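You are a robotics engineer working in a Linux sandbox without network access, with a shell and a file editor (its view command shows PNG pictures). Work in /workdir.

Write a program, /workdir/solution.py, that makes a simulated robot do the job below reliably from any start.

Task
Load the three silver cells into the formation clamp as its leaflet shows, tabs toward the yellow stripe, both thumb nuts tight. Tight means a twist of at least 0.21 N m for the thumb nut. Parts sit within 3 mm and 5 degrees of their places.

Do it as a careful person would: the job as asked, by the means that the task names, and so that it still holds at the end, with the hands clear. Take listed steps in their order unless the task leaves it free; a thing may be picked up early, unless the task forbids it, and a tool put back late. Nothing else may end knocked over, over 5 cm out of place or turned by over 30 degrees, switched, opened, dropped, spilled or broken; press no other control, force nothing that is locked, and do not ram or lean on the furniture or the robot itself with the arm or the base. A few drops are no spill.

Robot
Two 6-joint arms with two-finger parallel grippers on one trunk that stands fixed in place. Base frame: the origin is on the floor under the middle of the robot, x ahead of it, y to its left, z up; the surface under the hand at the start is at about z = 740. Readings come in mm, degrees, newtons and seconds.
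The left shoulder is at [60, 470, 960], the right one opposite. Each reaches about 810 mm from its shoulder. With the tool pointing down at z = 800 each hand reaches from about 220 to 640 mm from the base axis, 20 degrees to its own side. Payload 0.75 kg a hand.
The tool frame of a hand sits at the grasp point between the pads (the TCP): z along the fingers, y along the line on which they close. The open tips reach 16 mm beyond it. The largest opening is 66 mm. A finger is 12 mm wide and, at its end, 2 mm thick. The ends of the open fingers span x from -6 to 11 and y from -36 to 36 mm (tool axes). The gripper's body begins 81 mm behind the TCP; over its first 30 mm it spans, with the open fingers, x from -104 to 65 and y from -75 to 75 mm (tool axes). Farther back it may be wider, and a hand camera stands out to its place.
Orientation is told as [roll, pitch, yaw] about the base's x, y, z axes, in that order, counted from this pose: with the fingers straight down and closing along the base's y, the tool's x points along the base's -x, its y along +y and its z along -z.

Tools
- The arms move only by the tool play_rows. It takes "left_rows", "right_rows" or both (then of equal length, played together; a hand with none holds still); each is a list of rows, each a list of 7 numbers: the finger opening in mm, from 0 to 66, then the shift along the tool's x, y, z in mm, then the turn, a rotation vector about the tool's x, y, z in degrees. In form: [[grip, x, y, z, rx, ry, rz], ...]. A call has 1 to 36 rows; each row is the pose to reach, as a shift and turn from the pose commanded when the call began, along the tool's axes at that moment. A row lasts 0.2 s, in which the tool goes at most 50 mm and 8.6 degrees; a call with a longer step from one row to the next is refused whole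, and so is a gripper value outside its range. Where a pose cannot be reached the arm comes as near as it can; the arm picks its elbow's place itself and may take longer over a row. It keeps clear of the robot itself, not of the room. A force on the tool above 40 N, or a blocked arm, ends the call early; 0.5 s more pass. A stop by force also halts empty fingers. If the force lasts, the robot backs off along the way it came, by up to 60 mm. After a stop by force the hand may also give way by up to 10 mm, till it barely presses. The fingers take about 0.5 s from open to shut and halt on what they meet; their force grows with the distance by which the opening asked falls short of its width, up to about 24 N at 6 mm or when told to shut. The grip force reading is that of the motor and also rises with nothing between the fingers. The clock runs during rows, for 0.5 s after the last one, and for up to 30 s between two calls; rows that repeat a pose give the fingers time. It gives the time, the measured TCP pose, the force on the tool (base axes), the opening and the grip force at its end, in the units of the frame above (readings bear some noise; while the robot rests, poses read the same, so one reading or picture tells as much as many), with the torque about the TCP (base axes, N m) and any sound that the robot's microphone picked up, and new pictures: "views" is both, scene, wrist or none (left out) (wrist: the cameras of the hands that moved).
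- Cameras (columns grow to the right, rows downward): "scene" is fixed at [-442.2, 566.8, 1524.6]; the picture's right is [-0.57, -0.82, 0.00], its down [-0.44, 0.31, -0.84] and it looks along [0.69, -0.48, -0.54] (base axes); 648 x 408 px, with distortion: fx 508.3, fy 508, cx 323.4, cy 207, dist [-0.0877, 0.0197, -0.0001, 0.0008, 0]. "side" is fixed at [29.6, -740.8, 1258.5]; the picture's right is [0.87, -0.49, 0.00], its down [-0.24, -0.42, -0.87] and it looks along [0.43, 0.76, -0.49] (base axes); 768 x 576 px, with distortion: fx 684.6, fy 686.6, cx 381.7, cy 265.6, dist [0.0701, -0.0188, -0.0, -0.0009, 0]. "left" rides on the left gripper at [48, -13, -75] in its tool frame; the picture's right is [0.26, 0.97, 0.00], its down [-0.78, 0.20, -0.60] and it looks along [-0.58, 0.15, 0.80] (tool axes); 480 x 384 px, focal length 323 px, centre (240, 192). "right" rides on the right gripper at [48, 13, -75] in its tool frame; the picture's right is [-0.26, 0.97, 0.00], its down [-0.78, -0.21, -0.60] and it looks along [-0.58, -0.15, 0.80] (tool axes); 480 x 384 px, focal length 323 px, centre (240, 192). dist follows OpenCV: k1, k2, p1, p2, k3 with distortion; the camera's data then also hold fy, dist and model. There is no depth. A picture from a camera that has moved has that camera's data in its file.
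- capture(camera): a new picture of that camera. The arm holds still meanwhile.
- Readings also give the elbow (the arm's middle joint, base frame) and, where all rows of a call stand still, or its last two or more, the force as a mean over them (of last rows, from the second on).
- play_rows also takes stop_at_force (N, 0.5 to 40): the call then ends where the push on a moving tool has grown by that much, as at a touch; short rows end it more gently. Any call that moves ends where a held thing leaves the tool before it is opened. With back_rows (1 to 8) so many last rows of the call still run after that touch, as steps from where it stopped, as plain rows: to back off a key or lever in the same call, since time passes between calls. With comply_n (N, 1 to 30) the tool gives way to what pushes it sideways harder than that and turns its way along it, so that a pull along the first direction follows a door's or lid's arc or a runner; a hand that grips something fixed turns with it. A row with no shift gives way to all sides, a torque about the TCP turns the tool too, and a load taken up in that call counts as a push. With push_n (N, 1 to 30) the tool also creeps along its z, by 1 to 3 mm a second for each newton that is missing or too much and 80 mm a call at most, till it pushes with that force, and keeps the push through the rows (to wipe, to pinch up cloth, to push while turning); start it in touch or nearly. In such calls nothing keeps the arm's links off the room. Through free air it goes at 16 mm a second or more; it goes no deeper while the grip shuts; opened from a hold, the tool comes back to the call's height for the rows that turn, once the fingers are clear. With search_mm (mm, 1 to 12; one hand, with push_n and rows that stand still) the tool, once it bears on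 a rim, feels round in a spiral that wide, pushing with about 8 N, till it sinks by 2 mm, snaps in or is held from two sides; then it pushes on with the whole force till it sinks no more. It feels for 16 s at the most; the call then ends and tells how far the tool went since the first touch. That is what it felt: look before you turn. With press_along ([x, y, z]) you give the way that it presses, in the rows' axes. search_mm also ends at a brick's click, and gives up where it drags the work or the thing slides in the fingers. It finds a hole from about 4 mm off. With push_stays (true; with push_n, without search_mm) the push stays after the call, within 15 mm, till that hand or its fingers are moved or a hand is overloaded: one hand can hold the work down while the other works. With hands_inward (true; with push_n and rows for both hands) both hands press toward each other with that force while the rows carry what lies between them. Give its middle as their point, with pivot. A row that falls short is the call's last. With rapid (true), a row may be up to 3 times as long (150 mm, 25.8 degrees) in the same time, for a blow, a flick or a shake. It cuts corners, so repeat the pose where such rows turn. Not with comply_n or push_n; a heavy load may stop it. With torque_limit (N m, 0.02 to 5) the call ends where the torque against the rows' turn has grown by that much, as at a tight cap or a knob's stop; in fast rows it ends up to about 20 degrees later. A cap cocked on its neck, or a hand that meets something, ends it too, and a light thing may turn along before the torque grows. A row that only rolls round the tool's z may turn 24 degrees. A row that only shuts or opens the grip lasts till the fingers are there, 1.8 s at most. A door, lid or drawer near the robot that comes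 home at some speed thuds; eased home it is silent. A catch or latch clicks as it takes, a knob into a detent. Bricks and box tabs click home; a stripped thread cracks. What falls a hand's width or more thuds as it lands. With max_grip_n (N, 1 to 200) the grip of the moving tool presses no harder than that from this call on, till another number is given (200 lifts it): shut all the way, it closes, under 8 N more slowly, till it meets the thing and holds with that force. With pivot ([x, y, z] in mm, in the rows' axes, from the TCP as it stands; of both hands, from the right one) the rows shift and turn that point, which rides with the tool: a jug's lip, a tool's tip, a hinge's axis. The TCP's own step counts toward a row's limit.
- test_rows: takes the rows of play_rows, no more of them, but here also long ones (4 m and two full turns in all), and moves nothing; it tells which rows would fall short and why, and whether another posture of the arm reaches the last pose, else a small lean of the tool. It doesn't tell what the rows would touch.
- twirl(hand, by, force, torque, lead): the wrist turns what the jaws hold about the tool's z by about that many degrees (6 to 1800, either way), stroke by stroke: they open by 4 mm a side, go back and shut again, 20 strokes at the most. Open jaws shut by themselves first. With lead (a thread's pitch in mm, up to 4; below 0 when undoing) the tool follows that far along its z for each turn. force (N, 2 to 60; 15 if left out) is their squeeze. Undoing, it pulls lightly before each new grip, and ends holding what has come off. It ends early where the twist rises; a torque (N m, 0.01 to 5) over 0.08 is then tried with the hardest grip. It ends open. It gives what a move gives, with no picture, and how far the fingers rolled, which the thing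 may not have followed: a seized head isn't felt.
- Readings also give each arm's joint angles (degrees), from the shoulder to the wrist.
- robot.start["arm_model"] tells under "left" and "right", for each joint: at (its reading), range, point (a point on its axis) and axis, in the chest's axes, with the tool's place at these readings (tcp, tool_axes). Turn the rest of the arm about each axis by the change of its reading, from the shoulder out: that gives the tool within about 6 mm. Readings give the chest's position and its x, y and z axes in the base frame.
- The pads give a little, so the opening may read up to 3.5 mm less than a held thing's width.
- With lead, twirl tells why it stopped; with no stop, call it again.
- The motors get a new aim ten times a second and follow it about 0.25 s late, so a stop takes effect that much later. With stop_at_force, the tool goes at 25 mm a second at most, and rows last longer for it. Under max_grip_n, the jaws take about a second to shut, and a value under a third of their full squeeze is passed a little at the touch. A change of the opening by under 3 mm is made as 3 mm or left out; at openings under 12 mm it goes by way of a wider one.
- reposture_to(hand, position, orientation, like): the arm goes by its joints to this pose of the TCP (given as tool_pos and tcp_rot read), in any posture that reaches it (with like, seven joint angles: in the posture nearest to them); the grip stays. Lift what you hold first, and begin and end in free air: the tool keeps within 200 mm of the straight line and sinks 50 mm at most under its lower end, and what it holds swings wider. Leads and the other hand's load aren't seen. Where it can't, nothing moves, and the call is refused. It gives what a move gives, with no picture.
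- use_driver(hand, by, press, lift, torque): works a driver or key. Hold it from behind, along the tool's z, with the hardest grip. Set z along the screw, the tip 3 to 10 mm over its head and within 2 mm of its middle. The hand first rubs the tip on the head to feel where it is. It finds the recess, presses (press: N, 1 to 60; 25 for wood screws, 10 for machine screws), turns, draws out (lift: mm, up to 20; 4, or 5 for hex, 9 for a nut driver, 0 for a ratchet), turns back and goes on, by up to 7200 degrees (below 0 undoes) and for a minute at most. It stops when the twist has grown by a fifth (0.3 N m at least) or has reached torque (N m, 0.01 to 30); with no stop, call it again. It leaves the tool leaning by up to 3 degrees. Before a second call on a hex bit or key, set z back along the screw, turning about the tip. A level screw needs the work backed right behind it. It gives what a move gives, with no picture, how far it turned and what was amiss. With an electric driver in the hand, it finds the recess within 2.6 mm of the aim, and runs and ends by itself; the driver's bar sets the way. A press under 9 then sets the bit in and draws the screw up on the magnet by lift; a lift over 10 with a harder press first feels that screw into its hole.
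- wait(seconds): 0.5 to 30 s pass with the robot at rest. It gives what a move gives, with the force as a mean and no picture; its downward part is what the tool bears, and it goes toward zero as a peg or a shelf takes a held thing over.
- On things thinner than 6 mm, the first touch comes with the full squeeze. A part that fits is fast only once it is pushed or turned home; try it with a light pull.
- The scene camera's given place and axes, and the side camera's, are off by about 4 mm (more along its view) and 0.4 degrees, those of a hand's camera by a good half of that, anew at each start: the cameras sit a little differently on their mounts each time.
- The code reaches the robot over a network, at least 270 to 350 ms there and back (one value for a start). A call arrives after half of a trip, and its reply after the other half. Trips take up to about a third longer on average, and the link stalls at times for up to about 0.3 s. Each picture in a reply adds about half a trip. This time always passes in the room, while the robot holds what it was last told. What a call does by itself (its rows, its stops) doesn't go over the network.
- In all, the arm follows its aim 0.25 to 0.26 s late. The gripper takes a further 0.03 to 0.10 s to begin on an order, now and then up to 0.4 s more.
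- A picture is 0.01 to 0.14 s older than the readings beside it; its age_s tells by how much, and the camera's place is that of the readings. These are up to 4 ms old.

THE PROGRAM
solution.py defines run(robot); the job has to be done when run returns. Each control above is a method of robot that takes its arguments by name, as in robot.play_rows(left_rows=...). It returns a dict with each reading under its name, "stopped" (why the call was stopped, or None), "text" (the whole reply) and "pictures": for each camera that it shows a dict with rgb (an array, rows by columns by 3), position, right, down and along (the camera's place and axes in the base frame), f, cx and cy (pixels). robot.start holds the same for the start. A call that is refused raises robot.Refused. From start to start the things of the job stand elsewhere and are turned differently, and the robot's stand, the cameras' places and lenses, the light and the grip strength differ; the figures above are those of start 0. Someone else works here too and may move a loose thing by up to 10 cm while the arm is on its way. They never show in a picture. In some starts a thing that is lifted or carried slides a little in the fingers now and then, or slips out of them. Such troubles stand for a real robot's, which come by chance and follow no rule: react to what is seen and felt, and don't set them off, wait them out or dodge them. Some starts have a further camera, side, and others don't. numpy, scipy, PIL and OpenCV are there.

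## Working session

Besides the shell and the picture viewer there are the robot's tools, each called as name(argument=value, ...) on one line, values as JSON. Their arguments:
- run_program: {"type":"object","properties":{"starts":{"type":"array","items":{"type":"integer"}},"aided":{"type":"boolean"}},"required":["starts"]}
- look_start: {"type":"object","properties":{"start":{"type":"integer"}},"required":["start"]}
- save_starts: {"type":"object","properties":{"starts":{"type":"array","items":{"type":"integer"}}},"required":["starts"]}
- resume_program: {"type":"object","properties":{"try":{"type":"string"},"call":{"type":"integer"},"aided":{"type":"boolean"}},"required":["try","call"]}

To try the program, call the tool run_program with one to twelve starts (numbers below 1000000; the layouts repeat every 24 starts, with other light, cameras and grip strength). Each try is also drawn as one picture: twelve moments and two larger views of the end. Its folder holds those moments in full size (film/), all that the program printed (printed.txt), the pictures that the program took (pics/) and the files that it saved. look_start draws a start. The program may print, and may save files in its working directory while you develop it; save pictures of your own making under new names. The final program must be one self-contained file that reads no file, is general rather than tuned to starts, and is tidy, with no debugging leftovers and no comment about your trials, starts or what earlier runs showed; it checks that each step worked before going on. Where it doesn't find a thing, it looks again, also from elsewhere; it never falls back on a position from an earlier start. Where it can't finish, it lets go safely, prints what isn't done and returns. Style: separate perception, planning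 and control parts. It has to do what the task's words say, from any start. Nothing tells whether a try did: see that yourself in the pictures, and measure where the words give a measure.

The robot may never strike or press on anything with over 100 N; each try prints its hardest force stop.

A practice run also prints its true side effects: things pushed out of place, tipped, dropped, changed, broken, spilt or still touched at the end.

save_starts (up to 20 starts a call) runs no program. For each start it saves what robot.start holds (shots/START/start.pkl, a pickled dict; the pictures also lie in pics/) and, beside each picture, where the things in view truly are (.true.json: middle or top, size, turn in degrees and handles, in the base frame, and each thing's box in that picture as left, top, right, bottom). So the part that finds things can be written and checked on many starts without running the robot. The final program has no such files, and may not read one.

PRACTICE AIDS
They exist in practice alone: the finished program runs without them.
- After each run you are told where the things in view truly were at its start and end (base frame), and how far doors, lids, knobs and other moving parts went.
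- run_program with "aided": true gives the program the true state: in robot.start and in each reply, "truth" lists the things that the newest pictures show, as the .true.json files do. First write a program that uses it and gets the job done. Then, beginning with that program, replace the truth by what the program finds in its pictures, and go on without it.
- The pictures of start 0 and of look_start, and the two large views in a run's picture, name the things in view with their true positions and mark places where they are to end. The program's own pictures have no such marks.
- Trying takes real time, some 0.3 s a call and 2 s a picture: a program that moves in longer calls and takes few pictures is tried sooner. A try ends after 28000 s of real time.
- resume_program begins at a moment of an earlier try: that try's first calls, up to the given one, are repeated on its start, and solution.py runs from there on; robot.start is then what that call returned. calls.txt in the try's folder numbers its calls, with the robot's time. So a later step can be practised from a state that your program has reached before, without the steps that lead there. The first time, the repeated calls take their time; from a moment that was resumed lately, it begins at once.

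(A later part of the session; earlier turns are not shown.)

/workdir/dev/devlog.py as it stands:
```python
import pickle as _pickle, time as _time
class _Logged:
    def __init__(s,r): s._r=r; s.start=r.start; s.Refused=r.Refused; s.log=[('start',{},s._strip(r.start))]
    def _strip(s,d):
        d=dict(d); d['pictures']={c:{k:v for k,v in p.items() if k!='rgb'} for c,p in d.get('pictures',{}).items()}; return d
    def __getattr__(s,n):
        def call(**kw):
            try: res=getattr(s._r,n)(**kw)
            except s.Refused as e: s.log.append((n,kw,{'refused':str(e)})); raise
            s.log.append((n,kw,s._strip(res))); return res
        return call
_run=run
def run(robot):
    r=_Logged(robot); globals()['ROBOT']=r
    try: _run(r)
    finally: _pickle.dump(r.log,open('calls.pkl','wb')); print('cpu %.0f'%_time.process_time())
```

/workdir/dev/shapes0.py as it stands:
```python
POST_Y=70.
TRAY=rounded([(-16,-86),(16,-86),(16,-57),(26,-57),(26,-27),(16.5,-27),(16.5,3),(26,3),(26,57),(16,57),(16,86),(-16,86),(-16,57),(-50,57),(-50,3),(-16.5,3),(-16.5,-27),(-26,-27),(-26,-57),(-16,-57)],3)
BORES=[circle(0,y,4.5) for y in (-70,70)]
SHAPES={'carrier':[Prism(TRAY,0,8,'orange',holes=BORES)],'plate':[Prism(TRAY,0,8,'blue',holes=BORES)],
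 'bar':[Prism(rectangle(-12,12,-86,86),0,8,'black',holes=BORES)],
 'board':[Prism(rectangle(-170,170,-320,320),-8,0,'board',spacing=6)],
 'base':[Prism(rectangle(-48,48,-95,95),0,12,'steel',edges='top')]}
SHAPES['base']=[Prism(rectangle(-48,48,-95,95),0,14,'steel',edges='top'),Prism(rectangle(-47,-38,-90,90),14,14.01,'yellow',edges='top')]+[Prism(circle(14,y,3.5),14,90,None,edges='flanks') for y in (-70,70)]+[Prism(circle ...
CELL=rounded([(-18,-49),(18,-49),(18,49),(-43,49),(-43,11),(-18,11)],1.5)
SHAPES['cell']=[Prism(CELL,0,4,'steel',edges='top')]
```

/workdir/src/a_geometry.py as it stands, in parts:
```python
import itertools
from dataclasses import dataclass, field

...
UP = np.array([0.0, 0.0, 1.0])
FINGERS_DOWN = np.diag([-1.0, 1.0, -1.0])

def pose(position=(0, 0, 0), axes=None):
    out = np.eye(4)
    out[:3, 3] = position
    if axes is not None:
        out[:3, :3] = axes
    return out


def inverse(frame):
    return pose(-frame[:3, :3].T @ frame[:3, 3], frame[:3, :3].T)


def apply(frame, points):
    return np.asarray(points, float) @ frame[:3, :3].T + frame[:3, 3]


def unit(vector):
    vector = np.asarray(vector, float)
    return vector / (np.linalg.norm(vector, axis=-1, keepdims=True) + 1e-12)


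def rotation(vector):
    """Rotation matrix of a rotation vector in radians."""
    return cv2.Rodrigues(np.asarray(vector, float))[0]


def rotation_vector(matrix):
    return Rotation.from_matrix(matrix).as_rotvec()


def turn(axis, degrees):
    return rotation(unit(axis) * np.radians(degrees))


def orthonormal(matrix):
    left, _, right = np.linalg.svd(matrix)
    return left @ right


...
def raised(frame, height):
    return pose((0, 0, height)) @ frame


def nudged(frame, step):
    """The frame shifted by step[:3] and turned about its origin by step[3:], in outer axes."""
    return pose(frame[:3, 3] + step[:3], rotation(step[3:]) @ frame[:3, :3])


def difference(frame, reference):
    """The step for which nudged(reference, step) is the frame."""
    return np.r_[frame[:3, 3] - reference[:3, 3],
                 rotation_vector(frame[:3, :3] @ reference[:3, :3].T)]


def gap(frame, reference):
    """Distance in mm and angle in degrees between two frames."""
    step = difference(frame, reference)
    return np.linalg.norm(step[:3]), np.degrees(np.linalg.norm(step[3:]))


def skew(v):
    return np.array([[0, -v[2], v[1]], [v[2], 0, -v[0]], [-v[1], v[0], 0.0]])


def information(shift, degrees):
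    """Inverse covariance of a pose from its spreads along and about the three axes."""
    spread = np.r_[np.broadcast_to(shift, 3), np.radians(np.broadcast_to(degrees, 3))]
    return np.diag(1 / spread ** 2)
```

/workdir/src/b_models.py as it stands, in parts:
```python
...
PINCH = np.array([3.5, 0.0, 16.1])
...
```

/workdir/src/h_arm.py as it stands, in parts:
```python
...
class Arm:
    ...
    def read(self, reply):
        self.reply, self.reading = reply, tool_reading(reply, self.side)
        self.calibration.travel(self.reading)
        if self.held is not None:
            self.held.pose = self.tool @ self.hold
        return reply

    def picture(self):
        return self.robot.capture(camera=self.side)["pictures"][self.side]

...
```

```bash
cd /workdir && cat runs/009_start11/exp.txt | cut -c1-160
```

```text
time_s: 1.8
left_tool_pos: [299.9, 378.2, 996.4]
left_tcp_rot: [0.4, 1.0, 0.0]
left_wrist_force: [7.1, -3.8, 2.1]
left_wrist_torque: [0.05, 0.12, 0.12]
left_gripper_width: 65.9
left_grip_force: 0.1
left_joint angles: [20.9, -17.1, 0.0, 120.2, 0.0, 78.0, 20.8]
left_elbow: [31.2, 480.9, 1264.1]
right_tool_pos: [323.2, -142.9, 1012.3]
right_tcp_rot: [-0.6, 0.6, 0.3]
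right_wrist_force: [2.7, 1.1, 1.1]
right_wrist_torque: [0.04, 0.06, 0.04]
right_gripper_width: 65.9
right_grip_force: 0.1
right_joint angles: [51.1, 12.6, 0.0, 82.6, 0.1, 85.5, 50.8]
right_elbow: [137.9, -373.9, 1240.1]
chest position: [0.1, -0.1, 960.1]
chest axes: [[1.0, 0.0, 0.0], [0.0, 1.0, 0.0], [0.0, 0.0, 1.0]]
repost     4.1 pos [ -4.90  -2.10 -12.50] rot [-1.40  1.00 -0.10] lag [-0.31 -0.59 -0.95  0.40 -0.04 -0.44] F [-15.2, -12.1, -1.0]
wait       5.5 pos [ -4.50  -1.80 -12.20] rot [-1.30  1.00 -0.00] lag [-0.31 -0.69 -0.75  0.40 -0.04 -0.34] F [-14.8, -12.2, -0.7]
wait       6.8 pos [ -4.40  -1.60 -12.10] rot [-1.30  1.00 -0.00] lag [-0.31 -0.69 -0.75  0.40 -0.14 -0.34] F [-12.9, -11.9, -0.9]
wait       8.2 pos [ -4.30  -1.60 -12.10] rot [-1.30  1.00 -0.00] lag [-0.21 -0.69 -0.65  0.40 -0.14 -0.34] F [-13.0, -11.1, -0.6]
wait       9.5 pos [ -4.20  -1.60 -12.10] rot [-1.30  1.00 -0.00] lag [-0.21 -0.79 -0.65  0.40 -0.14 -0.34] F [-10.9, -10.0, 0.3]
wait      10.8 pos [ -4.00  -1.60 -12.10] rot [-1.30  0.90 -0.00] lag [-0.21 -0.79 -0.65  0.40 -0.14 -0.34] F [-11.1, -9.7, -0.5]
wait      12.1 pos [ -3.90  -1.60 -12.20] rot [-1.30  0.90 -0.00] lag [-0.21 -0.79 -0.65  0.40 -0.14 -0.34] F [-10.7, -8.0, 0.1]
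wait5     18.0 pos [ -3.50  -1.80 -12.20] rot [-1.30  0.90 -0.00] lag [-0.21 -0.89 -0.55  0.30 -0.14 -0.24] F [-8.2, -5.9, 0.4]
wait5     23.8 pos [ -3.20  -1.90 -12.50] rot [-1.30  1.00 -0.00] lag [-0.21 -0.89 -0.45  0.30 -0.14 -0.24] F [-6.2, -4.9, 1.3]
zero      24.9 pos [ -3.20  -2.00 -12.50] rot [-1.30  1.00 -0.00] lag [-0.11 -0.89 -0.45  0.30 -0.14 -0.24] F [-6.2, -4.7, 0.3]
zero      25.9 pos [ -3.10  -2.00 -12.60] rot [-1.30  1.00 -0.10] lag [-0.11 -0.89 -0.45  0.30 -0.14 -0.24] F [-5.3, -5.2, 0.8]
zero      26.9 pos [ -3.10  -2.00 -12.60] rot [-1.30  1.00 -0.10] lag [-0.11 -0.99 -0.45  0.30 -0.14 -0.24] F [-5.6, -4.1, 0.5]
zero      28.0 pos [ -3.10  -2.00 -12.70] rot [-1.30  1.00 -0.10] lag [-0.11 -0.99 -0.45  0.30 -0.14 -0.24] F [-4.2, -3.9, 0.5]
zero      29.0 pos [ -3.00  -2.10 -12.70] rot [-1.30  1.00 -0.10] lag [-0.11 -0.99 -0.45  0.30 -0.14 -0.24] F [-4.4, -3.8, -0.1]
zero      30.0 pos [ -3.10  -2.30 -12.90] rot [-1.30  1.00 -0.10] lag [-0.11 -0.99 -0.45  0.30 -0.14 -0.24] F [-4.5, -3.7, 0.1]
zero      31.1 pos [ -3.10  -2.30 -12.90] rot [-1.30  1.00 -0.10] lag [-0.11 -0.99 -0.45  0.30 -0.14 -0.24] F [-5.5, -3.0, -0.1]
zero      32.1 pos [ -3.00  -2.30 -13.00] rot [-1.30  1.00 -0.10] lag [-0.11 -0.99 -0.45  0.30 -0.14 -0.24] F [-4.2, -3.0, 0.7]
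wait      33.4 pos [ -3.00  -2.40 -13.10] rot [-1.30  1.00 -0.10] lag [-0.11 -0.99 -0.35  0.30 -0.14 -0.24] F [-3.8, -2.7, -0.4]
wait      34.8 pos [ -3.00  -2.40 -13.10] rot [-1.30  1.00 -0.10] lag [-0.11 -0.99 -0.35  0.30 -0.14 -0.24] F [-4.0, -3.3, 0.1]
wait      36.1 pos [ -3.00  -2.40 -13.20] rot [-1.30  1.00 -0.10] lag [-0.11 -0.99 -0.35  0.30 -0.14 -0.24] F [-4.6, -2.6, 1.1]
wait      37.4 pos [ -2.90  -2.50 -13.30] rot [-1.30  1.00 -0.10] lag [-0.11 -0.99 -0.35  0.30 -0.14 -0.24] F [-3.1, -3.1, 0.9]
zero8     40.0 pos [ -2.90  -2.50 -13.40] rot [-1.30  1.00 -0.10] lag [-0.11 -1.09 -0.35  0.30 -0.14 -0.24] F [-2.8, -2.3, 0.2]
zero8     42.7 pos [ -2.80  -2.40 -13.70] rot [-1.30  1.00 -0.10] lag [-0.11 -1.09 -0.35  0.30 -0.14 -0.24] F [-2.7, -1.6, 0.6]
zero8     45.3 pos [ -2.70  -2.40 -13.80] rot [-1.30  1.00 -0.10] lag [-0.11 -1.09 -0.35  0.30 -0.14 -0.24] F [-3.9, -2.6, 0.8]
zero8     47.9 pos [ -2.70  -2.50 -13.90] rot [-1.30  1.10 -0.10] lag [-0.11 -1.09 -0.35  0.30 -0.14 -0.24] F [-4.0, -1.9, 1.5]
up        49.4 pos [ -4.20  -3.40 -19.50] rot [-1.70  1.60  0.40] lag [-0.11 -1.06 -1.46  0.16  0.17  0.43] F [-7.9, -6.4, -3.4]
wait      50.7 pos [ -4.10  -3.50 -18.70] rot [-1.70  1.50  0.40] lag [-0.11 -1.06 -1.36  0.16  0.07  0.43] F [-7.3, -6.1, -2.6]
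wait      52.0 pos [ -4.00  -3.40 -18.50] rot [-1.60  1.50  0.40] lag [-0.11 -1.06 -1.26  0.16  0.07  0.33] F [-7.5, -5.7, -2.8]
down      54.1 pos [ -2.40  -2.50 -13.30] rot [-1.30  1.10 -0.30] lag [-0.11 -1.09 -0.25  0.30 -0.24 -0.44] F [6.7, 7.2, 1.5]
wait      55.4 pos [ -2.50  -2.50 -13.50] rot [-1.30  1.10 -0.30] lag [-0.11 -1.09 -0.25  0.30 -0.24 -0.34] F [6.0, 6.5, 1.6]
wait      56.7 pos [ -2.60  -2.60 -13.70] rot [-1.30  1.10 -0.30] lag [-0.11 -1.09 -0.35  0.30 -0.24 -0.34] F [5.9, 5.7, 1.8]
zero      57.8 pos [ -2.60  -2.60 -13.80] rot [-1.30  1.10 -0.30] lag [-0.11 -1.09 -0.35  0.30 -0.24 -0.34] F [4.2, 5.3, 2.3]
zero      58.8 pos [ -2.80  -3.00 -13.70] rot [-1.30  1.10 -0.30] lag [-0.11 -1.09 -0.35  0.30 -0.24 -0.34] F [5.4, 5.2, 1.8]
zero      59.8 pos [ -2.80  -3.00 -13.80] rot [-1.30  1.10 -0.30] lag [-0.11 -1.09 -0.35  0.30 -0.24 -0.34] F [5.6, 4.8, 2.0]
up        61.4 pos [ -4.10  -3.40 -21.30] rot [-1.70  1.60  0.30] lag [-0.11 -1.06 -1.76  0.16  0.47  0.33] F [-8.2, -6.4, -3.5]
wait      62.7 pos [ -3.60  -2.80 -19.10] rot [-1.50  1.40  0.40] lag [-0.11 -1.06 -1.46  0.16  0.37  0.33] F [-8.8, -8.3, -2.8]
wait      64.1 pos [ -3.50  -2.70 -18.90] rot [-1.50  1.40  0.40] lag [-0.11 -1.06 -1.36  0.16  0.37  0.33] F [-8.2, -7.2, -1.8]
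down      66.1 pos [ -4.00  -3.70 -18.90] rot [-1.60  1.30 -0.20] lag [-0.01 -1.09 -1.25  0.30  0.36 -0.24] F [11.3, 10.6, 1.7]
wait      67.4 pos [ -4.10  -3.80 -19.10] rot [-1.60  1.40 -0.20] lag [-0.01 -1.09 -1.35  0.30  0.46 -0.24] F [10.2, 9.5, 0.9]
wait      68.8 pos [ -4.10  -3.80 -19.20] rot [-1.60  1.40 -0.20] lag [-0.01 -1.09 -1.35  0.30  0.46 -0.24] F [8.9, 9.1, 0.4]
zero      69.8 pos [ -4.20  -3.90 -19.20] rot [-1.60  1.40 -0.20] lag [-0.01 -1.09 -1.35  0.30  0.46 -0.24] F [9.4, 8.5, 0.2]
zero      70.8 pos [ -4.20  -3.90 -19.20] rot [-1.60  1.40 -0.20] lag [-0.01 -1.09 -1.35  0.30  0.46 -0.24] F [9.2, 8.7, -0.2]
zero      71.9 pos [ -4.20  -3.90 -19.20] rot [-1.60  1.40 -0.20] lag [-0.01 -1.09 -1.45  0.30  0.46 -0.24] F [8.8, 8.3, 0.4]
up        73.3 pos [ -3.50  -3.10 -16.70] rot [-1.40  1.30  0.40] lag [-0.01 -0.96 -1.16  0.16  0.07  0.33] F [-11.8, -8.8, -2.9]
wait      74.7 pos [ -3.30  -3.00 -15.90] rot [-1.40  1.30  0.40] lag [-0.01 -0.96 -0.96  0.16 -0.03  0.33] F [-10.4, -9.8, -2.9]
wait      76.0 pos [ -3.20  -2.90 -15.70] rot [-1.40  1.30  0.40] lag [-0.01 -0.96 -0.96  0.16 -0.03  0.33] F [-9.6, -8.7, -1.8]
down      78.0 pos [ -2.60  -2.90 -13.30] rot [-1.30  1.10 -0.30] lag [-0.01 -0.99 -0.35  0.30 -0.24 -0.44] F [5.2, 4.6, 2.5]
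wait      79.4 pos [ -2.50  -2.80 -13.50] rot [-1.30  1.10 -0.30] lag [-0.01 -0.99 -0.45  0.30 -0.14 -0.34] F [7.1, 4.7, 1.6]
wait      80.7 pos [ -2.60  -2.90 -13.60] rot [-1.30  1.10 -0.30] lag [-0.01 -0.99 -0.45  0.30 -0.14 -0.34] F [5.4, 6.2, 1.6]
zero      81.8 pos [ -2.60  -2.90 -13.70] rot [-1.30  1.10 -0.30] lag [-0.01 -0.99 -0.45  0.30 -0.14 -0.34] F [5.2, 4.9, 0.9]
zero      82.8 pos [ -2.70  -3.00 -13.80] rot [-1.30  1.10 -0.30] lag [-0.01 -0.99 -0.45  0.30 -0.14 -0.34] F [4.4, 5.2, 1.5]
zero      83.8 pos [ -2.50  -3.00 -14.10] rot [-1.30  1.10 -0.30] lag [-0.01 -0.99 -0.45  0.30 -0.14 -0.34] F [4.3, 4.6, 1.5]
up        85.3 pos [ -4.30  -4.10 -21.20] rot [-1.80  1.70  0.30] lag [-0.01 -0.96 -1.86  0.16  0.37  0.33] F [-5.1, -6.7, -2.7]
downslow  87.3 pos [ -3.30  -3.80 -16.60] rot [-1.50  1.30 -0.20] lag [-0.01 -0.99 -0.95  0.30  0.16 -0.34] F [9.2, 8.7, 0.8]
zero      88.3 pos [ -3.30  -3.80 -16.90] rot [-1.50  1.30 -0.20] lag [-0.01 -0.99 -1.05  0.30  0.26 -0.34] F [8.6, 8.8, 0.7]
zero      89.4 pos [ -3.40  -3.80 -16.90] rot [-1.50  1.30 -0.20] lag [-0.01 -0.99 -1.05  0.30  0.26 -0.34] F [9.9, 7.3, 1.2]
zero      90.4 pos [ -3.40  -3.90 -17.00] rot [-1.50  1.30 -0.20] lag [-0.01 -0.99 -1.05  0.30  0.26 -0.34] F [8.4, 7.4, 0.0]
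up        91.8 pos [ -3.10  -3.20 -15.30] rot [-1.40  1.30  0.40] lag [-0.01 -0.96 -0.96  0.16 -0.13  0.33] F [-10.9, -9.8, -2.9]
downslow  93.9 pos [ -2.80  -3.10 -14.10] rot [-1.30  1.10 -0.30] lag [-0.01 -0.99 -0.55  0.30 -0.14 -0.34] F [8.3, 7.1, 1.3]
zero      94.9 pos [ -2.90  -3.20 -14.40] rot [-1.30  1.10 -0.30] lag [-0.01 -0.99 -0.65  0.30 -0.04 -0.34] F [7.6, 6.7, 1.7]
zero      95.9 pos [ -3.00  -3.20 -14.50] rot [-1.40  1.20 -0.30] lag [-0.01 -0.99 -0.65  0.30 -0.04 -0.34] F [7.2, 6.7, 1.1]
zero      97.0 pos [ -3.00  -3.30 -14.60] rot [-1.40  1.20 -0.30] lag [-0.01 -0.99 -0.65  0.30 -0.04 -0.34] F [6.9, 6.0, 1.9]
repost    99.1 pos [ -3.90  -0.20 -12.80] rot [-1.10  1.40 -0.10] lag [-0.26 -1.77  0.13  0.06 -0.14 -0.48] F [8.0, 7.3, -2.7]
wait     100.5 pos [ -4.00  -0.50 -12.80] rot [-1.10  1.40 -0.10] lag [-0.26 -1.77  0.03  0.06 -0.04 -0.48] F [8.0, 6.5, -2.8]
wait     101.8 pos [ -4.00  -0.60 -12.70] rot [-1.10  1.40 -0.10] lag [-0.26 -1.67  0.03  0.06 -0.04 -0.48] F [6.2, 6.2, -2.4]
wait     103.1 pos [ -4.00  -0.70 -12.50] rot [-1.10  1.40 -0.10] lag [-0.26 -1.67 -0.07  0.06 -0.04 -0.48] F [7.4, 5.6, -2.5]
wait     104.4 pos [ -4.00  -0.80 -12.50] rot [-1.10  1.40 -0.10] lag [-0.26 -1.67 -0.07  0.06 -0.04 -0.48] F [5.9, 5.7, -2.4]
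wait     105.7 pos [ -4.00  -0.90 -12.40] rot [-1.10  1.30 -0.10] lag [-0.26 -1.67 -0.07  0.06 -0.04 -0.48] F [6.0, 4.9, -3.2]
wait     107.1 pos [ -4.20  -1.10 -12.70] rot [-1.10  1.30 -0.10] lag [-0.26 -1.57 -0.17  0.06  0.06 -0.48] F [8.4, 5.9, -3.1]
wait5    112.9 pos [ -4.30  -1.60 -12.50] rot [-1.10  1.30 -0.10] lag [-0.26 -1.47 -0.27  0.06  0.06 -0.38] F [5.5, 5.0, -2.3]
wait5    118.8 pos [ -4.40  -1.90 -12.20] rot [-1.10  1.30 -0.10] lag [-0.16 -1.37 -0.37  0.16  0.06 -0.38] F [5.1, 3.6, -3.0]
zero     119.8 pos [ -4.40  -2.00 -12.10] rot [-1.10  1.30 -0.10] lag [-0.16 -1.37 -0.37  0.16  0.06 -0.38] F [4.9, 3.9, -2.4]
zero     120.8 pos [ -4.40  -2.00 -12.00] rot [-1.10  1.30 -0.10] lag [-0.16 -1.37 -0.37  0.16  0.06 -0.38] F [5.2, 3.0, -2.4]
zero     121.8 pos [ -4.40  -2.00 -12.00] rot [-1.10  1.30 -0.10] lag [-0.16 -1.37 -0.37  0.16  0.06 -0.38] F [4.3, 2.9, -2.8]
zero     122.9 pos [ -4.40  -2.10 -11.90] rot [-1.10  1.30 -0.10] lag [-0.16 -1.37 -0.37  0.16  0.16 -0.38] F [3.9, 3.8, -2.4]
zero     123.9 pos [ -4.40  -2.10 -11.90] rot [-1.10  1.20 -0.10] lag [-0.16 -1.37 -0.47  0.16  0.16 -0.38] F [5.2, 3.3, -2.2]
zero     125.0 pos [ -4.40  -2.10 -11.80] rot [-1.10  1.20 -0.10] lag [-0.16 -1.37 -0.47  0.16  0.16 -0.38] F [4.0, 3.6, -2.5]
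zero     126.0 pos [ -4.40  -2.10 -11.70] rot [-1.10  1.20 -0.10] lag [-0.16 -1.27 -0.47  0.16  0.16 -0.38] F [3.9, 2.0, -1.5]
zero     127.0 pos [ -4.40  -2.20 -11.70] rot [-1.10  1.20 -0.10] lag [-0.16 -1.27 -0.47  0.16  0.16 -0.38] F [4.1, 2.6, -2.0]
wait     128.4 pos [ -4.40  -2.20 -11.60] rot [-1.00  1.20 -0.10] lag [-0.16 -1.27 -0.47  0.16  0.16 -0.38] F [3.1, 1.4, -2.0]
wait     129.7 pos [ -4.40  -2.20 -11.50] rot [-1.00  1.20 -0.10] lag [-0.16 -1.27 -0.47  0.16  0.16 -0.38] F [3.5, 2.2, -1.1]
wait     131.1 pos [ -4.40  -2.20 -11.40] rot [-1.00  1.20 -0.10] lag [-0.16 -1.27 -0.47  0.16  0.16 -0.38] F [3.6, 3.1, -1.7]
wait     132.4 pos [ -4.40  -2.30 -11.40] rot [-1.00  1.20 -0.10] lag [-0.16 -1.27 -0.47  0.16  0.16 -0.38] F [3.3, 1.9, -1.2]
zero8    135.0 pos [ -4.60  -2.30 -11.10] rot [-1.00  1.20 -0.10] lag [-0.16 -1.17 -0.47  0.16  0.16 -0.38] F [3.0, 1.8, -1.9]
zero8    137.7 pos [ -4.50  -2.30 -11.00] rot [-1.00  1.20 -0.10] lag [-0.16 -1.17 -0.47  0.16  0.16 -0.38] F [2.7, 2.2, -1.8]
zero8    140.3 pos [ -4.50  -2.40 -10.80] rot [-1.00  1.10 -0.10] lag [-0.16 -1.17 -0.47  0.16  0.16 -0.38] F [2.8, 2.2, -1.6]
zero8    142.9 pos [ -4.50  -2.40 -10.70] rot [-1.00  1.10 -0.10] lag [-0.16 -1.17 -0.47  0.16  0.16 -0.38] F [1.9, 1.6, -1.6]
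up       144.4 pos [ -6.30  -3.80 -15.10] rot [-1.50  1.80 -0.10] lag [-0.16 -1.41 -0.92  0.16  0.05 -0.39] F [0.0, 0.9, -5.6]
wait     145.7 pos [ -6.10  -3.80 -14.70] rot [-1.50  1.80 -0.10] lag [-0.16 -1.41 -0.92  0.16 -0.05 -0.39] F [0.1, 2.0, -5.0]
wait     147.0 pos [ -6.20  -3.70 -14.20] rot [-1.40  1.70 -0.10] lag [-0.16 -1.41 -0.82  0.16 -0.05 -0.39] F [0.4, 0.8, -5.6]
down     149.1 pos [-1.70 -0.70 -3.60] rot [-0.40  0.30 -0.10] lag [-0.16 -0.37 -0.27  0.16  0.06 -0.38] F [1.3, 0.3, 3.4]
wait     150.4 pos [-2.10 -1.10 -4.20] rot [-0.40  0.30 -0.10] lag [-0.16 -0.37 -0.27  0.16  0.16 -0.38] F [0.0, -0.1, 2.8]
wait     151.7 pos [-2.30 -1.20 -4.40] rot [-0.40  0.40 -0.10] lag [-0.16 -0.37 -0.37  0.16  0.16 -0.38] F [0.1, -0.4, 3.9]
zero     152.8 pos [-2.40 -1.30 -4.60] rot [-0.40  0.40 -0.10] lag [-0.16 -0.37 -0.37  0.16  0.16 -0.38] F [0.2, 0.5, 3.4]
zero     153.8 pos [-2.50 -1.40 -4.70] rot [-0.50  0.40 -0.10] lag [-0.16 -0.37 -0.37  0.16  0.16 -0.38] F [0.7, 1.5, 2.9]
zero     154.8 pos [-2.50 -1.40 -4.80] rot [-0.50  0.40 -0.10] lag [-0.16 -0.37 -0.37  0.16  0.16 -0.38] F [0.0, 0.5, 3.3]
up       156.3 pos [ -6.30  -4.20 -16.80] rot [-1.50  1.80 -0.10] lag [-0.16 -1.61 -1.12  0.16  0.35 -0.39] F [0.9, -0.6, -5.9]
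wait     157.7 pos [ -6.10  -4.10 -16.10] rot [-1.50  1.80 -0.10] lag [-0.16 -1.61 -1.02  0.16  0.25 -0.29] F [0.4, 0.2, -5.0]
wait     159.0 pos [ -5.90  -4.00 -15.70] rot [-1.50  1.70 -0.10] lag [-0.16 -1.51 -0.92  0.16  0.25 -0.29] F [1.6, 1.6, -5.4]
down     161.0 pos [-1.80 -0.80 -2.80] rot [-0.40  0.30 -0.10] lag [-0.06 -0.27 -0.17  0.16 -0.04 -0.28] F [0.9, 0.8, 4.0]
wait     162.4 pos [-1.50 -0.80 -3.40] rot [-0.40  0.30 -0.10] lag [-0.06 -0.27 -0.17  0.16 -0.04 -0.28] F [0.4, 0.8, 3.1]
wait     163.7 pos [-1.60 -0.90 -3.60] rot [-0.40  0.40 -0.10] lag [-0.06 -0.37 -0.27  0.16 -0.04 -0.28] F [-0.9, 0.6, 3.4]
zero     164.7 pos [-1.70 -1.00 -3.70] rot [-0.50  0.40 -0.10] lag [-0.06 -0.37 -0.27  0.16  0.06 -0.28] F [-0.1, -0.1, 3.9]
zero     165.8 pos [-1.80 -1.10 -3.90] rot [-0.50  0.40 -0.10] lag [-0.06 -0.37 -0.27  0.16  0.06 -0.28] F [-0.1, -0.1, 2.8]
zero     166.8 pos [-1.80 -1.30 -4.00] rot [-0.50  0.40 -0.10] lag [-0.06 -0.37 -0.27  0.16  0.06 -0.28] F [-2.2, -0.6, 1.9]
up       168.2 pos [ -6.30  -4.80 -16.70] rot [-1.50  1.80 -0.10] lag [-0.06 -1.51 -1.22  0.16  0.35 -0.29] F [0.3, 0.5, -6.3]
wait     169.6 pos [ -5.80  -4.30 -15.60] rot [-1.50  1.80 -0.10] lag [-0.06 -1.51 -1.02  0.16  0.25 -0.29] F [0.1, 0.1, -4.8]
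wait     170.9 pos [ -5.60  -4.20 -15.20] rot [-1.50  1.70 -0.10] lag [-0.06 -1.41 -1.02  0.16  0.25 -0.29] F [0.6, 0.6, -5.8]
down     172.9 pos [-0.50 -0.40 -2.60] rot [-0.40  0.30 -0.10] lag [-0.06 -0.37  0.13  0.16 -0.24 -0.28] F [1.2, 1.6, 2.3]
wait     174.3 pos [-0.70 -0.40 -3.00] rot [-0.40  0.30 -0.10] lag [-0.06 -0.47  0.13  0.16 -0.14 -0.28] F [-0.4, 0.3, 3.1]
wait     175.6 pos [-0.70 -0.50 -2.90] rot [-0.40  0.30 -0.10] lag [-0.06 -0.47  0.03  0.16 -0.14 -0.28] F [-0.2, -0.8, 4.2]
zero     176.7 pos [-0.80 -0.50 -3.00] rot [-0.50  0.40 -0.10] lag [-0.06 -0.47  0.03  0.16 -0.14 -0.28] F [-0.8, -0.6, 3.2]
zero     177.7 pos [-0.90 -0.60 -3.20] rot [-0.50  0.40 -0.10] lag [-0.06 -0.47  0.03  0.16 -0.14 -0.28] F [0.3, -0.7, 3.0]
zero     178.7 pos [-1.00 -0.60 -3.30] rot [-0.50  0.40 -0.10] lag [-0.06 -0.47  0.03  0.16 -0.14 -0.28] F [-0.6, -0.9, 2.8]
up       180.2 pos [ -6.00  -4.10 -15.90] rot [-1.50  1.80 -0.10] lag [-0.06 -1.61 -0.92  0.16  0.15 -0.29] F [1.5, 1.0, -5.3]
downslow 182.2 pos [-1.10 -0.50 -2.90] rot [-0.40  0.30 -0.10] lag [-0.06 -0.37 -0.07  0.16 -0.04 -0.28] F [-0.1, 0.7, 3.3]
zero     183.2 pos [-1.10 -0.50 -3.10] rot [-0.40  0.30 -0.10] lag [-0.06 -0.37 -0.07  0.16 -0.04 -0.28] F [1.5, -0.9, 3.6]
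zero     184.3 pos [-1.30 -0.60 -3.30] rot [-0.40  0.30 -0.10] lag [-0.06 -0.37 -0.07  0.16 -0.04 -0.28] F [0.8, 0.2, 3.4]
zero     185.3 pos [-1.40 -0.60 -3.40] rot [-0.40  0.30 -0.10] lag [-0.06 -0.37 -0.17  0.16 -0.04 -0.28] F [0.0, -0.3, 3.3]
up       186.7 pos [ -5.10  -3.50 -15.40] rot [-1.50  1.80 -0.10] lag [-0.16 -1.71 -0.62  0.16 -0.05 -0.29] F [-0.4, -0.1, -6.1]
downslow 188.8 pos [-1.00 -0.50 -3.00] rot [-0.40  0.30 -0.10] lag [-0.06 -0.37 -0.07  0.16 -0.04 -0.28] F [1.0, 0.6, 4.3]
zero     189.8 pos [-1.10 -0.60 -3.20] rot [-0.40  0.30 -0.10] lag [-0.06 -0.37 -0.07  0.16 -0.04 -0.28] F [0.5, -0.1, 3.5]
zero     190.9 pos [-1.30 -0.80 -4.20] rot [-0.40  0.30 -0.10] lag [-0.06 -0.47 -0.17  0.16  0.06 -0.28] F [-0.3, 0.7, 3.0]
zero     191.9 pos [-1.40 -0.80 -4.40] rot [-0.50  0.40 -0.10] lag [-0.06 -0.47 -0.17  0.16  0.06 -0.28] F [-1.0, 0.1, 3.5]
```

View /workdir/start0/pics/000_side.png

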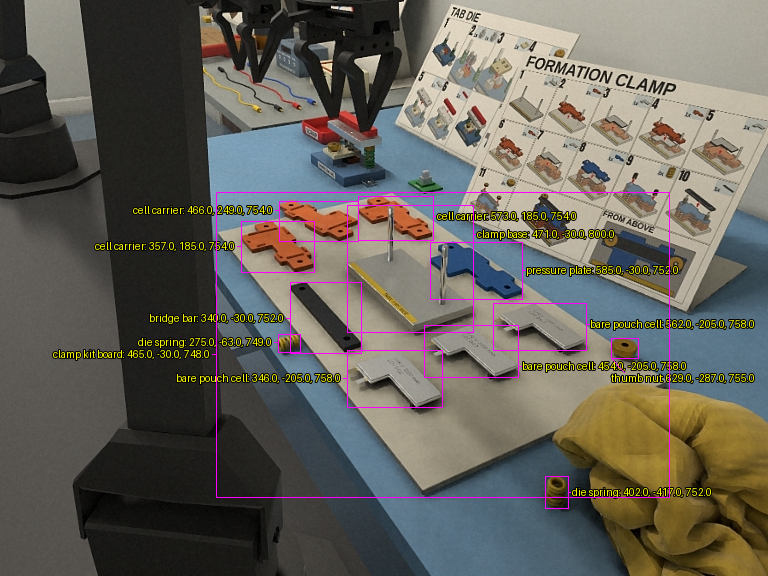

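```bash
cd /workdir && cat dev/mont.py dump.py; cat dev/t1.py | head -30; ls runs/004_start11/pics | head -50; python3 - <<'EOF'
import sys; sys.path.insert(0,'dev')
import cv2, numpy as np
ims=[np.hstack([cv2.imread(f'shots/{s}/pics/000_{h}.png') for h in ('left','right')]) for s in (11,1,6)]
cv2.imwrite('pics/m.png',np.vstack(ims))
EOF
```

```text
import pickle,sys,cv2,numpy as np
def pics(run):
    L=pickle.load(open(run+'/log.pkl','rb')); out={}
    for tag,r in L:
        for c,p in r.get('pictures',{}).items():
            if c in('left','right') : out[tag]=(c,p,r)
            out[tag+':'+c]=(c,p,r)
    return out
def mont(ims,cols,name='pics/m.png'):
    h=max(i.shape[0] for i in ims); w=max(i.shape[1] for i in ims)
    ims=[cv2.copyMakeBorder(i,0,h-i.shape[0],0,w-i.shape[1],cv2.BORDER_CONSTANT) for i in ims]
    while len(ims)%cols: ims.append(np.zeros_like(ims[0]))
    cv2.imwrite(name,np.vstack([np.hstack(ims[i:i+cols]) for i in range(0,len(ims),cols)]))
if __name__=='__main__':
    P=pics(sys.argv[1]); cols=int(sys.argv[2]); k=float(sys.argv[3]); ims=[]
    for t in sys.argv[4:]:
        im=cv2.resize(np.ascontiguousarray(P[t][1]['rgb'][:,:,::-1]),None,fx=k,fy=k,interpolation=cv2.INTER_CUBIC)
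        cv2.putText(im,t,(4,16),0,0.55,(0,255,255),1); ims.append(im)
    mont(ims,cols)
def scatter(x,y,w=240,h=220,t=''):
    im=np.full((h,w,3),255,np.uint8); x=np.asarray(x);y=np.asarray(y); a=np.abs(x).max()*1.05; b=np.abs(y).max()*1.05
    cv2.line(im,(w//2,0),(w//2,h),(200,200,200)); cv2.line(im,(0,h//2),(w,h//2),(200,200,200)); cv2.rectangle(im,(0,0),(w-1,h-1),(0,0,0))
    for u,v in zip(x,y): cv2.circle(im,(int(w/2*(1+u/a)),int(h/2*(1-v/b))),2,(200,0,0),-1)
    cv2.putText(im,'%s x%.2f y%.2f'%(t,a,b),(3,12),0,.4,(0,0,0)); return im
import json,glob,pickle,sys
N={'cell carrier':'car','bare pouch cell':'cell','pressure plate':'plate','die spring':'spr','bridge bar':'bar','thumb nut':'nut','clamp base':'base'}
def things(s):
    out={}
    for f in glob.glob(f'shots/{s}/pics/*.true.json'):
        for t in json.load(open(f))['things']:
            out[(t['name'],tuple(t.get('centre',t.get('top',[0]))))]=t
    return sorted(out.values(),key=lambda t:t['name'])
if __name__=='__main__':
  others={}
  for s in map(int,sys.argv[1:]):
    d=pickle.load(open(f'shots/{s}/start.pkl','rb'))
    T=things(s)
    b=[t for t in T if t['name']=='clamp base'][0]
    print(s,'side' if 'side' in d['pictures'] else '-','base',b['centre'][:2],b['yaw'],end=' ')
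    bx,by=b['centre'][:2]
    nom={'cell':[(-125,-175),(-17,-175),(91,-175)],'car':[(-114,215),(-6,215),(102,215)],'plate':[(114,0)],'bar':[(-131,0)]}
    for t in T:
        if t['name'] not in N: others.setdefault(t['name'],(s,t.get('centre'),t.get('size'))); continue
        n=N[t['name']]
        if n=='base': continue
        if any(abs(t['centre'][0]-bx-a)<2 and abs(t['centre'][1]-by-c)<2 for a,c in nom.get(n,[])) and t['yaw']==-90 and not t['tilt']: continue
        print(n+'(%d,%d,%d y%d%s)'%(*t['centre'],t['yaw'],' T%d'%t['tilt'] if t['tilt'] else ''),end=' ')
    print()
  for k,v in others.items(): print(k,v)
import sys,pickle,time; sys.path.insert(0,'/workdir/dev')
from mont import pics, mont
for f in ('src/a_geometry.py','src/b_models.py','dev/shapes0.py','src/c_vision.py'): exec(open('/workdir/'+f).read())
def nomcam(p): return pose(p['position'],orthonormal(np.array([p['right'],p['down'],p['along']]).T))
def draw(view,things,k=2,reach=2.5):
    im=cv2.resize(np.ascontiguousarray(view.rgb[:,:,::-1].astype(np.uint8)),None,fx=k,fy=k,interpolation=cv2.INTER_CUBIC)
    eye=view.camera[:3,3]
    for t in things:
        for s in t.solids:
            l,_,_=s.visible_edges(apply(inverse(t.pose),eye)); X=apply(t.pose,l)
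            if not len(X): continue
            ok=~hidden(X,eye,things,(t,s))&view.shows(view.project(X))
            for p in view.project(X[ok]): im[int((p[1]+.5)*k),int((p[0]+.5)*k)]=(0,0,255)
        m=match_edges(view,t,things,reach)
        if len(m):
            r,_,_=edge_equations(view,t,m)
            for p in view.project(apply(t.pose,m[np.abs(r)<1.2,:3])): im[int((p[1]+.5)*k),int((p[0]+.5)*k)]=(0,255,0)
    return im
def fingers(P,h):
    st=np.array([v[1]['rgb'].max(2) for k,v in P.items() if v[0]==h and ':' not in k])
    return cv2.dilate(cv2.morphologyEx((np.percentile(st,90,axis=0)<85).astype(np.uint8),cv2.MORPH_OPEN,np.ones((5,5))),np.ones((7,7)))>0
def world11():
    W=[Thing('board',flat_pose(465,-30,748)),Thing('base',flat_pose(471,-30,748)),Thing('plate',flat_pose(596.5,-30,748)),Thing('bar',flat_pose(340,-30,748))]
    return W+[Thing('carrier',flat_pose(x+11.5,185,748)) for x in (357,465,573)]
def boardcol(p):
    c=p['rgb'].reshape(-1,3).astype(float)+1; l=np.log(c); a=l[:,0]-l[:,1]; b=l[:,2]-l[:,1]
    m=(np.abs(a-0.05)<0.1)&(np.abs(b+0.1)<0.1)&(c[:,1]>110)
    return np.median(c[m],0)
if __name__=='__main__':
    P={**pics('runs/004_start11'),**pics('runs/005_start11')}
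000_left.json
000_left.png
000_right.json
000_right.png
000_scene.json
000_scene.png
000_side.json
000_side.png
001_left.json
001_left.png
002_left.json
002_left.png
003_left.json
003_left.png
005_left.json
005_left.png
006_left.json
006_left.png
007_left.json
007_left.png
009_left.json
009_left.png
010_left.json
010_left.png
012_left.json
012_left.png
013_left.json
013_left.png
014_left.json
014_left.png
017_right.json
017_right.png
018_right.json
018_right.png
020_right.json
020_right.png
021_right.json
021_right.png
022_right.json
022_right.png
024_right.json
024_right.png
025_right.json
025_right.png
026_right.json
026_right.png
```

View /workdir/pics/m.png

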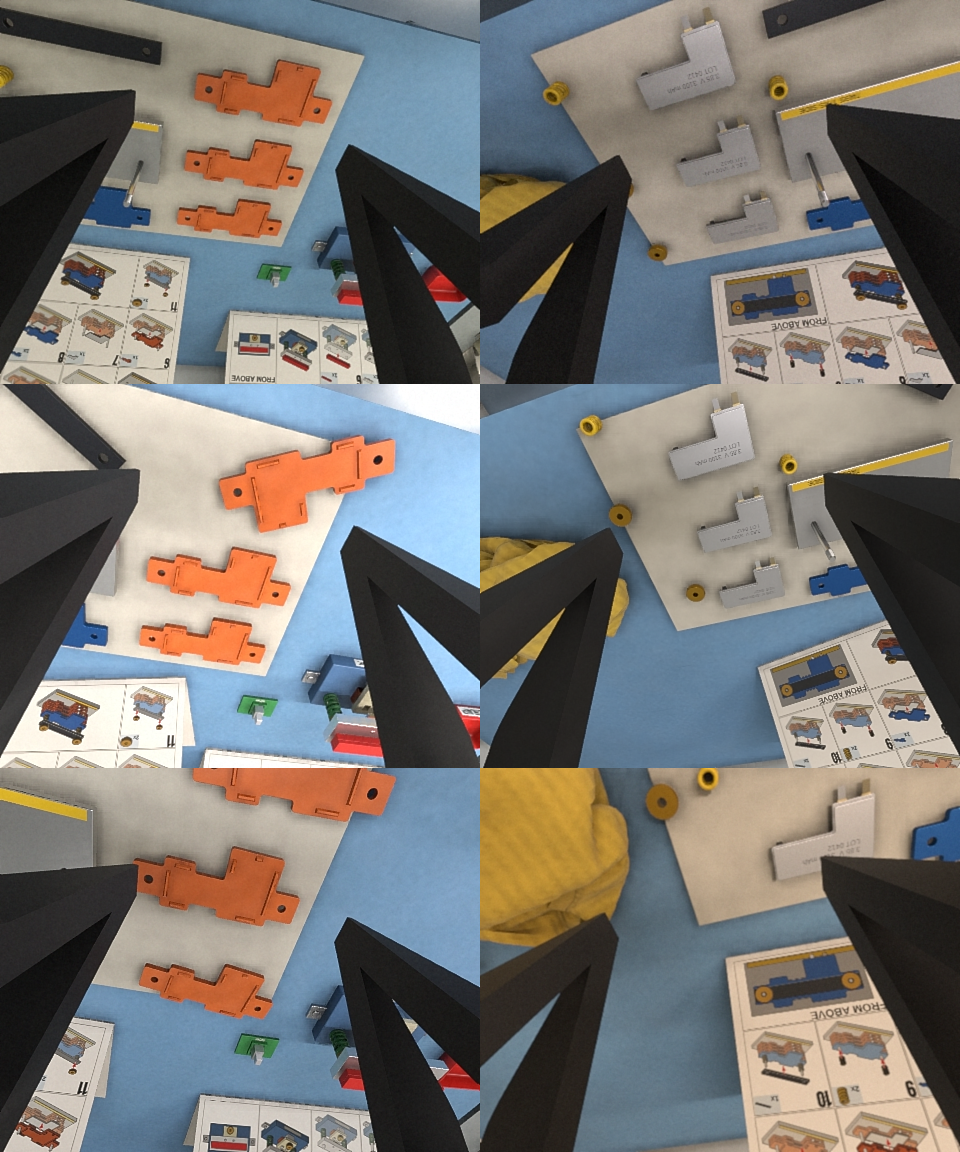

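```bash
cd /workdir && python3 - <<'EOF'
import re
s=open('src/a_geometry.py').read()
s=s.replace('''def pose(position=(0, 0, 0), axes=None):
    out = np.eye(4)
    out[:3, 3] = position
    if axes is not None:
        out[:3, :3] = axes
    return out
''','''def pose(position=(0, 0, 0), axes=np.eye(3)):
    out = np.zeros(np.broadcast_shapes(np.shape(position)[:-1], np.shape(axes)[:-2]) + (4, 4))
    out[..., :3, :3], out[..., :3, 3], out[..., 3, 3] = axes, position, 1
    return out
''')
s=s.replace('''def inverse(frame):
    return pose(-frame[:3, :3].T @ frame[:3, 3], frame[:3, :3].T)
''','''def inverse(frame):
    return np.linalg.inv(frame)
''')
s=s.replace('''    return np.asarray(points, float) @ frame[:3, :3].T + frame[:3, 3]
''','''    return np.asarray(points, float) @ frame[:3, :3].T + frame[:3, 3]
''')
s=s.replace('''    """Rotation matrix of a rotation vector in radians."""
    return cv2.Rodrigues(np.asarray(vector, float))[0]
''','''    """Rotation matrices of rotation vectors in radians."""
    matrices = Rotation.from_rotvec(np.array(vector, float).reshape(-1, 3)).as_matrix()
    return matrices.reshape(np.shape(vector)[:-1] + (3, 3))
''')
s=s.replace('''    return rotation(unit(axis) * np.radians(degrees))
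''','''    return rotation(unit(axis) * np.radians(degrees)[..., None])
''')
s=s.replace('''def skew(v):
    return np.array([[0, -v[2], v[1]], [v[2], 0, -v[0]], [-v[1], v[0], 0.0]])


''','''def shortened(vector, length):
    return vector * min(1.0, length / (np.linalg.norm(vector) + 1e-9))


''')
s=s.replace("import itertools\nfrom dataclasses import dataclass, field","from dataclasses import dataclass")
open('src/a_geometry.py','w').write(s)
EOF
git init -q . 2>/dev/null; printf 'runs/\nshots/\nstart0/\npics/\n*.pkl\n' > .gitignore
rm src/e_kinematics.py
cat > src/f_kinematics.py <<'EOF'
# ======================================================================
# Planning: the arms' kinematics
# ======================================================================

MOVING_JOINTS = [0, 1, 3, 4, 5, 6]


class Kinematics:
    """Forward and inverse kinematics of one arm with a spherical wrist (angles in degrees)."""

    def __init__(self, start, side):
        model = start["arm_model"][side]
        chest = pose(start["chest position"], orthonormal(np.array(start["chest axes"]).T))
        self.limits = np.array(model["range"])[MOVING_JOINTS]
        self.points = apply(chest, np.array(model["point"])[MOVING_JOINTS])
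        self.axes = unit(np.array(model["axis"])[MOVING_JOINTS]) @ chest[:3, :3].T
        self.home = chest @ pose(model["tcp"], orthonormal(np.array(model["tool_axes"]).T))
        self.home, self.axes, self.points = self.chain(-np.array(model["at"])[MOVING_JOINTS])
        self.shoulder, elbow, wrist = self.points[[1, 2, 4]]
        self.hand_length = np.linalg.norm(self.home[:3, 3] - wrist)
        self.links = np.linalg.norm([elbow - self.shoulder, wrist - elbow], axis=1)
        self.outward = unit(np.cross(self.axes[1], UP))
        self.slopes = [np.arctan2(link @ UP, link @ self.outward)
                       for link in (elbow - self.shoulder, wrist - elbow)]
        roll, bend = self.axes[3], self.axes[4]
        self.wrist_axes = orthonormal(np.array([roll, bend, np.cross(roll, bend)]).T)

    def chain(self, joints):
        """The tool's pose, and each joint's axis and a point on it."""
        moved, axes, points = np.eye(4), [], []
        for axis, point, spin in zip(self.axes, self.points, turn(self.axes, joints)):
            axes.append(moved[:3, :3] @ axis)
            points.append(apply(moved, point))
            moved = moved @ pose(point - spin @ point, spin)
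        return moved @ self.home, np.array(axes), np.array(points)

    def tool(self, joints):
        return self.chain(joints)[0]

    def wrist(self, tool):
        return tool[..., :3, 3] - self.hand_length * tool[..., :3, 2]

    def slack(self, joints):
        """How much farther the arm could stretch from these joint angles."""
        bend = np.maximum(np.radians(joints[..., 2]) + self.slopes[0] - self.slopes[1], 0)
        return self.links.sum() * (1 - np.cos(bend / 2))

    def joints(self, tool):
        """Joint angles for poses, elbow up; as stretched as can be where they are too far."""
        wrist = self.wrist(tool) - self.shoulder
        upper, fore = self.links
        span = np.clip(np.linalg.norm(wrist, axis=-1), 1.0, upper + fore - 1e-3)
        heading = np.arctan2(np.cross(self.outward, wrist) @ self.axes[0], wrist @ self.outward)
        rise = np.arctan2(wrist[..., 2], np.hypot(wrist[..., 0], wrist[..., 1]))
        lift = np.arccos(np.clip((upper ** 2 + span ** 2 - fore ** 2) / (2 * upper * span), -1, 1))
        dip = np.arccos(np.clip((fore ** 2 + span ** 2 - upper ** 2) / (2 * fore * span), -1, 1))
        shoulder, forearm = self.slopes[0] - rise - lift, self.slopes[1] - rise + dip
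        undone = (rotation(-forearm[..., None] * self.axes[1])
                  @ rotation(-heading[..., None] * self.axes[0]))
        rest = self.wrist_axes.T @ undone @ tool[..., :3, :3] @ self.home[:3, :3].T @ self.wrist_axes
        sense = np.sign(self.axes[5] @ self.axes[3])
        return np.degrees(np.stack([
            heading, shoulder, forearm - shoulder, np.arctan2(rest[..., 1, 0], -rest[..., 2, 0]),
            np.arccos(np.clip(rest[..., 0, 0], -1, 1)),
            sense * np.arctan2(rest[..., 0, 1], rest[..., 0, 2])], -1))


EOF
cat > src/d_calibration.py <<'EOF'
# ======================================================================
# Perception: where a hand truly is
# ======================================================================


def tool_reading(reply, side):
    spin = Rotation.from_euler("xyz", reply[side + "_tcp_rot"], degrees=True).as_matrix()
    return pose(reply[side + "_tool_pos"], spin @ FINGERS_DOWN)


def camera_reading(picture):
    axes = np.array([picture["right"], picture["down"], picture["along"]], float).T
    return pose(picture["position"], orthonormal(axes))


class Calibration:
    """Kalman filter that takes an arm's readings to the tool's true pose in the clamp's frame.

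    The state holds six joint offsets, then nudges of the arm's stand, of the hand on the
    wrist, and a remainder that fades as the hand travels.
    """
    REMAINDER = np.r_[[0.6] * 3, np.radians([0.12] * 3)]
    FADING_LENGTH = 120.0

    def __init__(self, kinematics, mount):
        self.kinematics, self.mount = kinematics, mount
        self.restart(np.eye(4))

    def restart(self, stand):
        """Begins anew from a rough pose of the robot's base in the clamp's frame."""
        self.stand, self.state, self.last = stand, np.zeros(24), None
        self.covariance = np.diag(np.r_[
            np.radians([0.7, 0.7, 0.9, 2.5, 2, 3]), [35, 35, 7], np.radians([0.7, 0.7, 4]),
            [1] * 3, np.radians([0.7] * 3), self.REMAINDER] ** 2)

    def travel(self, reading):
        """Lets the remainder fade over the way since the last reading."""
        if self.last is not None:
            shift, degrees = gap(reading, self.last)
            keep = np.r_[np.ones(18), np.full(6, np.exp(-(shift + 2 * degrees) / self.FADING_LENGTH))]
            self.state *= keep
            self.covariance *= np.outer(keep, keep)
            self.covariance[18:, 18:] += np.diag((1 - keep[18:] ** 2) * self.REMAINDER ** 2)
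        self.last = reading

    def base(self, state=None):
        """The robot's base, as this arm has it, in the clamp's frame."""
        shoulder = self.kinematics.shoulder
        nudge = (self.state if state is None else state)[6:12]
        return self.stand @ nudged(pose(shoulder), nudge) @ pose(-shoulder)

    def true_tool(self, reading, state=None):
        offsets, _, hand, remainder = (self.state if state is None else state).reshape(4, 6)
        arm = self.kinematics
        joints = arm.joints(reading)
        tool = arm.tool(joints + np.degrees(offsets)) @ inverse(arm.tool(joints)) @ reading
        return nudged(self.base(state) @ tool @ nudged(np.eye(4), hand), remainder)

    def joints_for(self, tools):
        """The joint readings at which the tool is truly at those poses."""
        offsets, _, hand, _ = self.state.reshape(4, 6)
        bare = inverse(self.base()) @ tools @ inverse(nudged(np.eye(4), hand))
        return self.kinematics.joints(bare) - np.degrees(offsets)

    def predict_camera(self, reading):
        """The camera's pose, that pose's covariance, and its slopes against the state."""
        camera = self.true_tool(reading) @ self.mount
        slopes = np.array([difference(self.true_tool(reading, self.state + step) @ self.mount, camera)
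                           for step in 1e-5 * np.eye(24)]).T / 1e-5
        spread = slopes @ self.covariance @ slopes.T + np.linalg.inv(information(0.2, 0.04))
        return camera, spread, slopes

    def correct(self, prediction, camera, covariance):
        """Takes in the camera pose that a picture gave when fitted from that prediction."""
        expected, spread, slopes = prediction
        gain = self.covariance @ slopes.T @ np.linalg.inv(spread)
        self.state += gain @ difference(camera, expected)
        self.covariance -= gain @ (spread - covariance) @ gain.T
        self.covariance = (self.covariance + self.covariance.T) / 2


EOF
cat > dev/exp4.py <<'EOF'
def tool_axes(yaw,lean_dir=0,lean=0):
    return turn([np.sin(np.radians(lean_dir)),-np.cos(np.radians(lean_dir)),0],lean)@turn(UP,yaw)@FINGERS_DOWN
def rpy(R): return Rotation.from_matrix(R@FINGERS_DOWN).as_euler('xyz',degrees=True).tolist()
def run(robot):
    out=open('exp.txt','w'); h='right'; K=Kinematics(robot.start,h); rng=np.random.default_rng(0)
    r=robot.reposture_to(hand='left',position=[300,380,1000],orientation=[0,0,0])
    S={}
    def step(T,n=1,hold=0,**kw):
        rel=inverse(S['cmd'])@T; d=rel[:3,3]; w=np.degrees(rotation_vector(rel[:3,:3]))
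        rows=[[66.,*(d*i/n).tolist(),*(w*i/n).tolist()] for i in range(1,n+1)]
        S['t']=tool_reading(robot.play_rows(right_rows=rows+[rows[-1]]*hold,**kw),h); S['cmd']=T
    F=pose(PINCH)
    def correct(target,mode,dz=None):
        here=S['t']@F; e=difference(target,here)
        if dz is not None: e[2]=dz
        if mode>0:
            e[3:5]-=shortened(e[3:5],np.radians(1.0))
            lever=here[:3,3]-K.wrist(S['t']); w=np.cross(lever,np.r_[shortened(e[:2],2.0),0])/(lever@lever)
            e[3:5]+=w[:2]*(1 if mode==1 else .6)
        step(nudged(S['cmd']@F,e)@inverse(F),2)
    def err(target): d=difference(S['t']@F,target); return d
    res={}
    for pi,(p,R) in enumerate((([485,-42,880],tool_axes(-90,90,12)),([485,-42,880],tool_axes(-90,90,22)),([400,-220,860],tool_axes(-90)))):
      S['cmd']=raised(pose(p,R),20); r=robot.reposture_to(hand=h,position=S['cmd'][:3,3].tolist(),orientation=rpy(R),like=np.insert(K.joints(S['cmd']),2,0).tolist())
      for i in range(18):
        mode=i%3
        T=pose(np.array(p)+rng.normal(0,2,3),R); step(raised(pose(rng.normal(0,10,3)*[1,1,0]-[20,20,0])@T,45),4); step(raised(T,25),4)
        G=T@F; s='slack %.0f mode %d: '%(K.slack(K.joints(T)),mode); E=[]
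        for k,z in enumerate((10,8,6,4,4,4,4,2,0,-3,-6)):
            d=err(G); correct(raised(G,z),mode,min(0,z-d[2]) if k>0 else None); d=err(G); E.append([np.hypot(d[0],d[1]),d[2]-z,np.degrees(d[5]),np.degrees(np.hypot(d[3],d[4]))])
            s+='(%.1f %.1f %.1f) '%(d[0],d[1],d[2]-z)
        print(s,file=out); res.setdefault((pi,mode),[]).append(E)
    np.set_printoptions(suppress=True,linewidth=200,precision=1,floatmode='fixed')
    for k,E in res.items():
        E=np.sqrt((np.array(E)**2).mean(0)); print(k,'lat',E[:,0],'z',E[:,1],'yaw %.2f tilt %.2f'%(E[4:,2].mean(),E[4:,3].mean()))
EOF
cat src/a_geometry.py src/b_models.py src/c_vision.py src/d_calibration.py src/f_kinematics.py dev/exp4.py dev/devlog.py > solution.py
```

```text
(no output)
```

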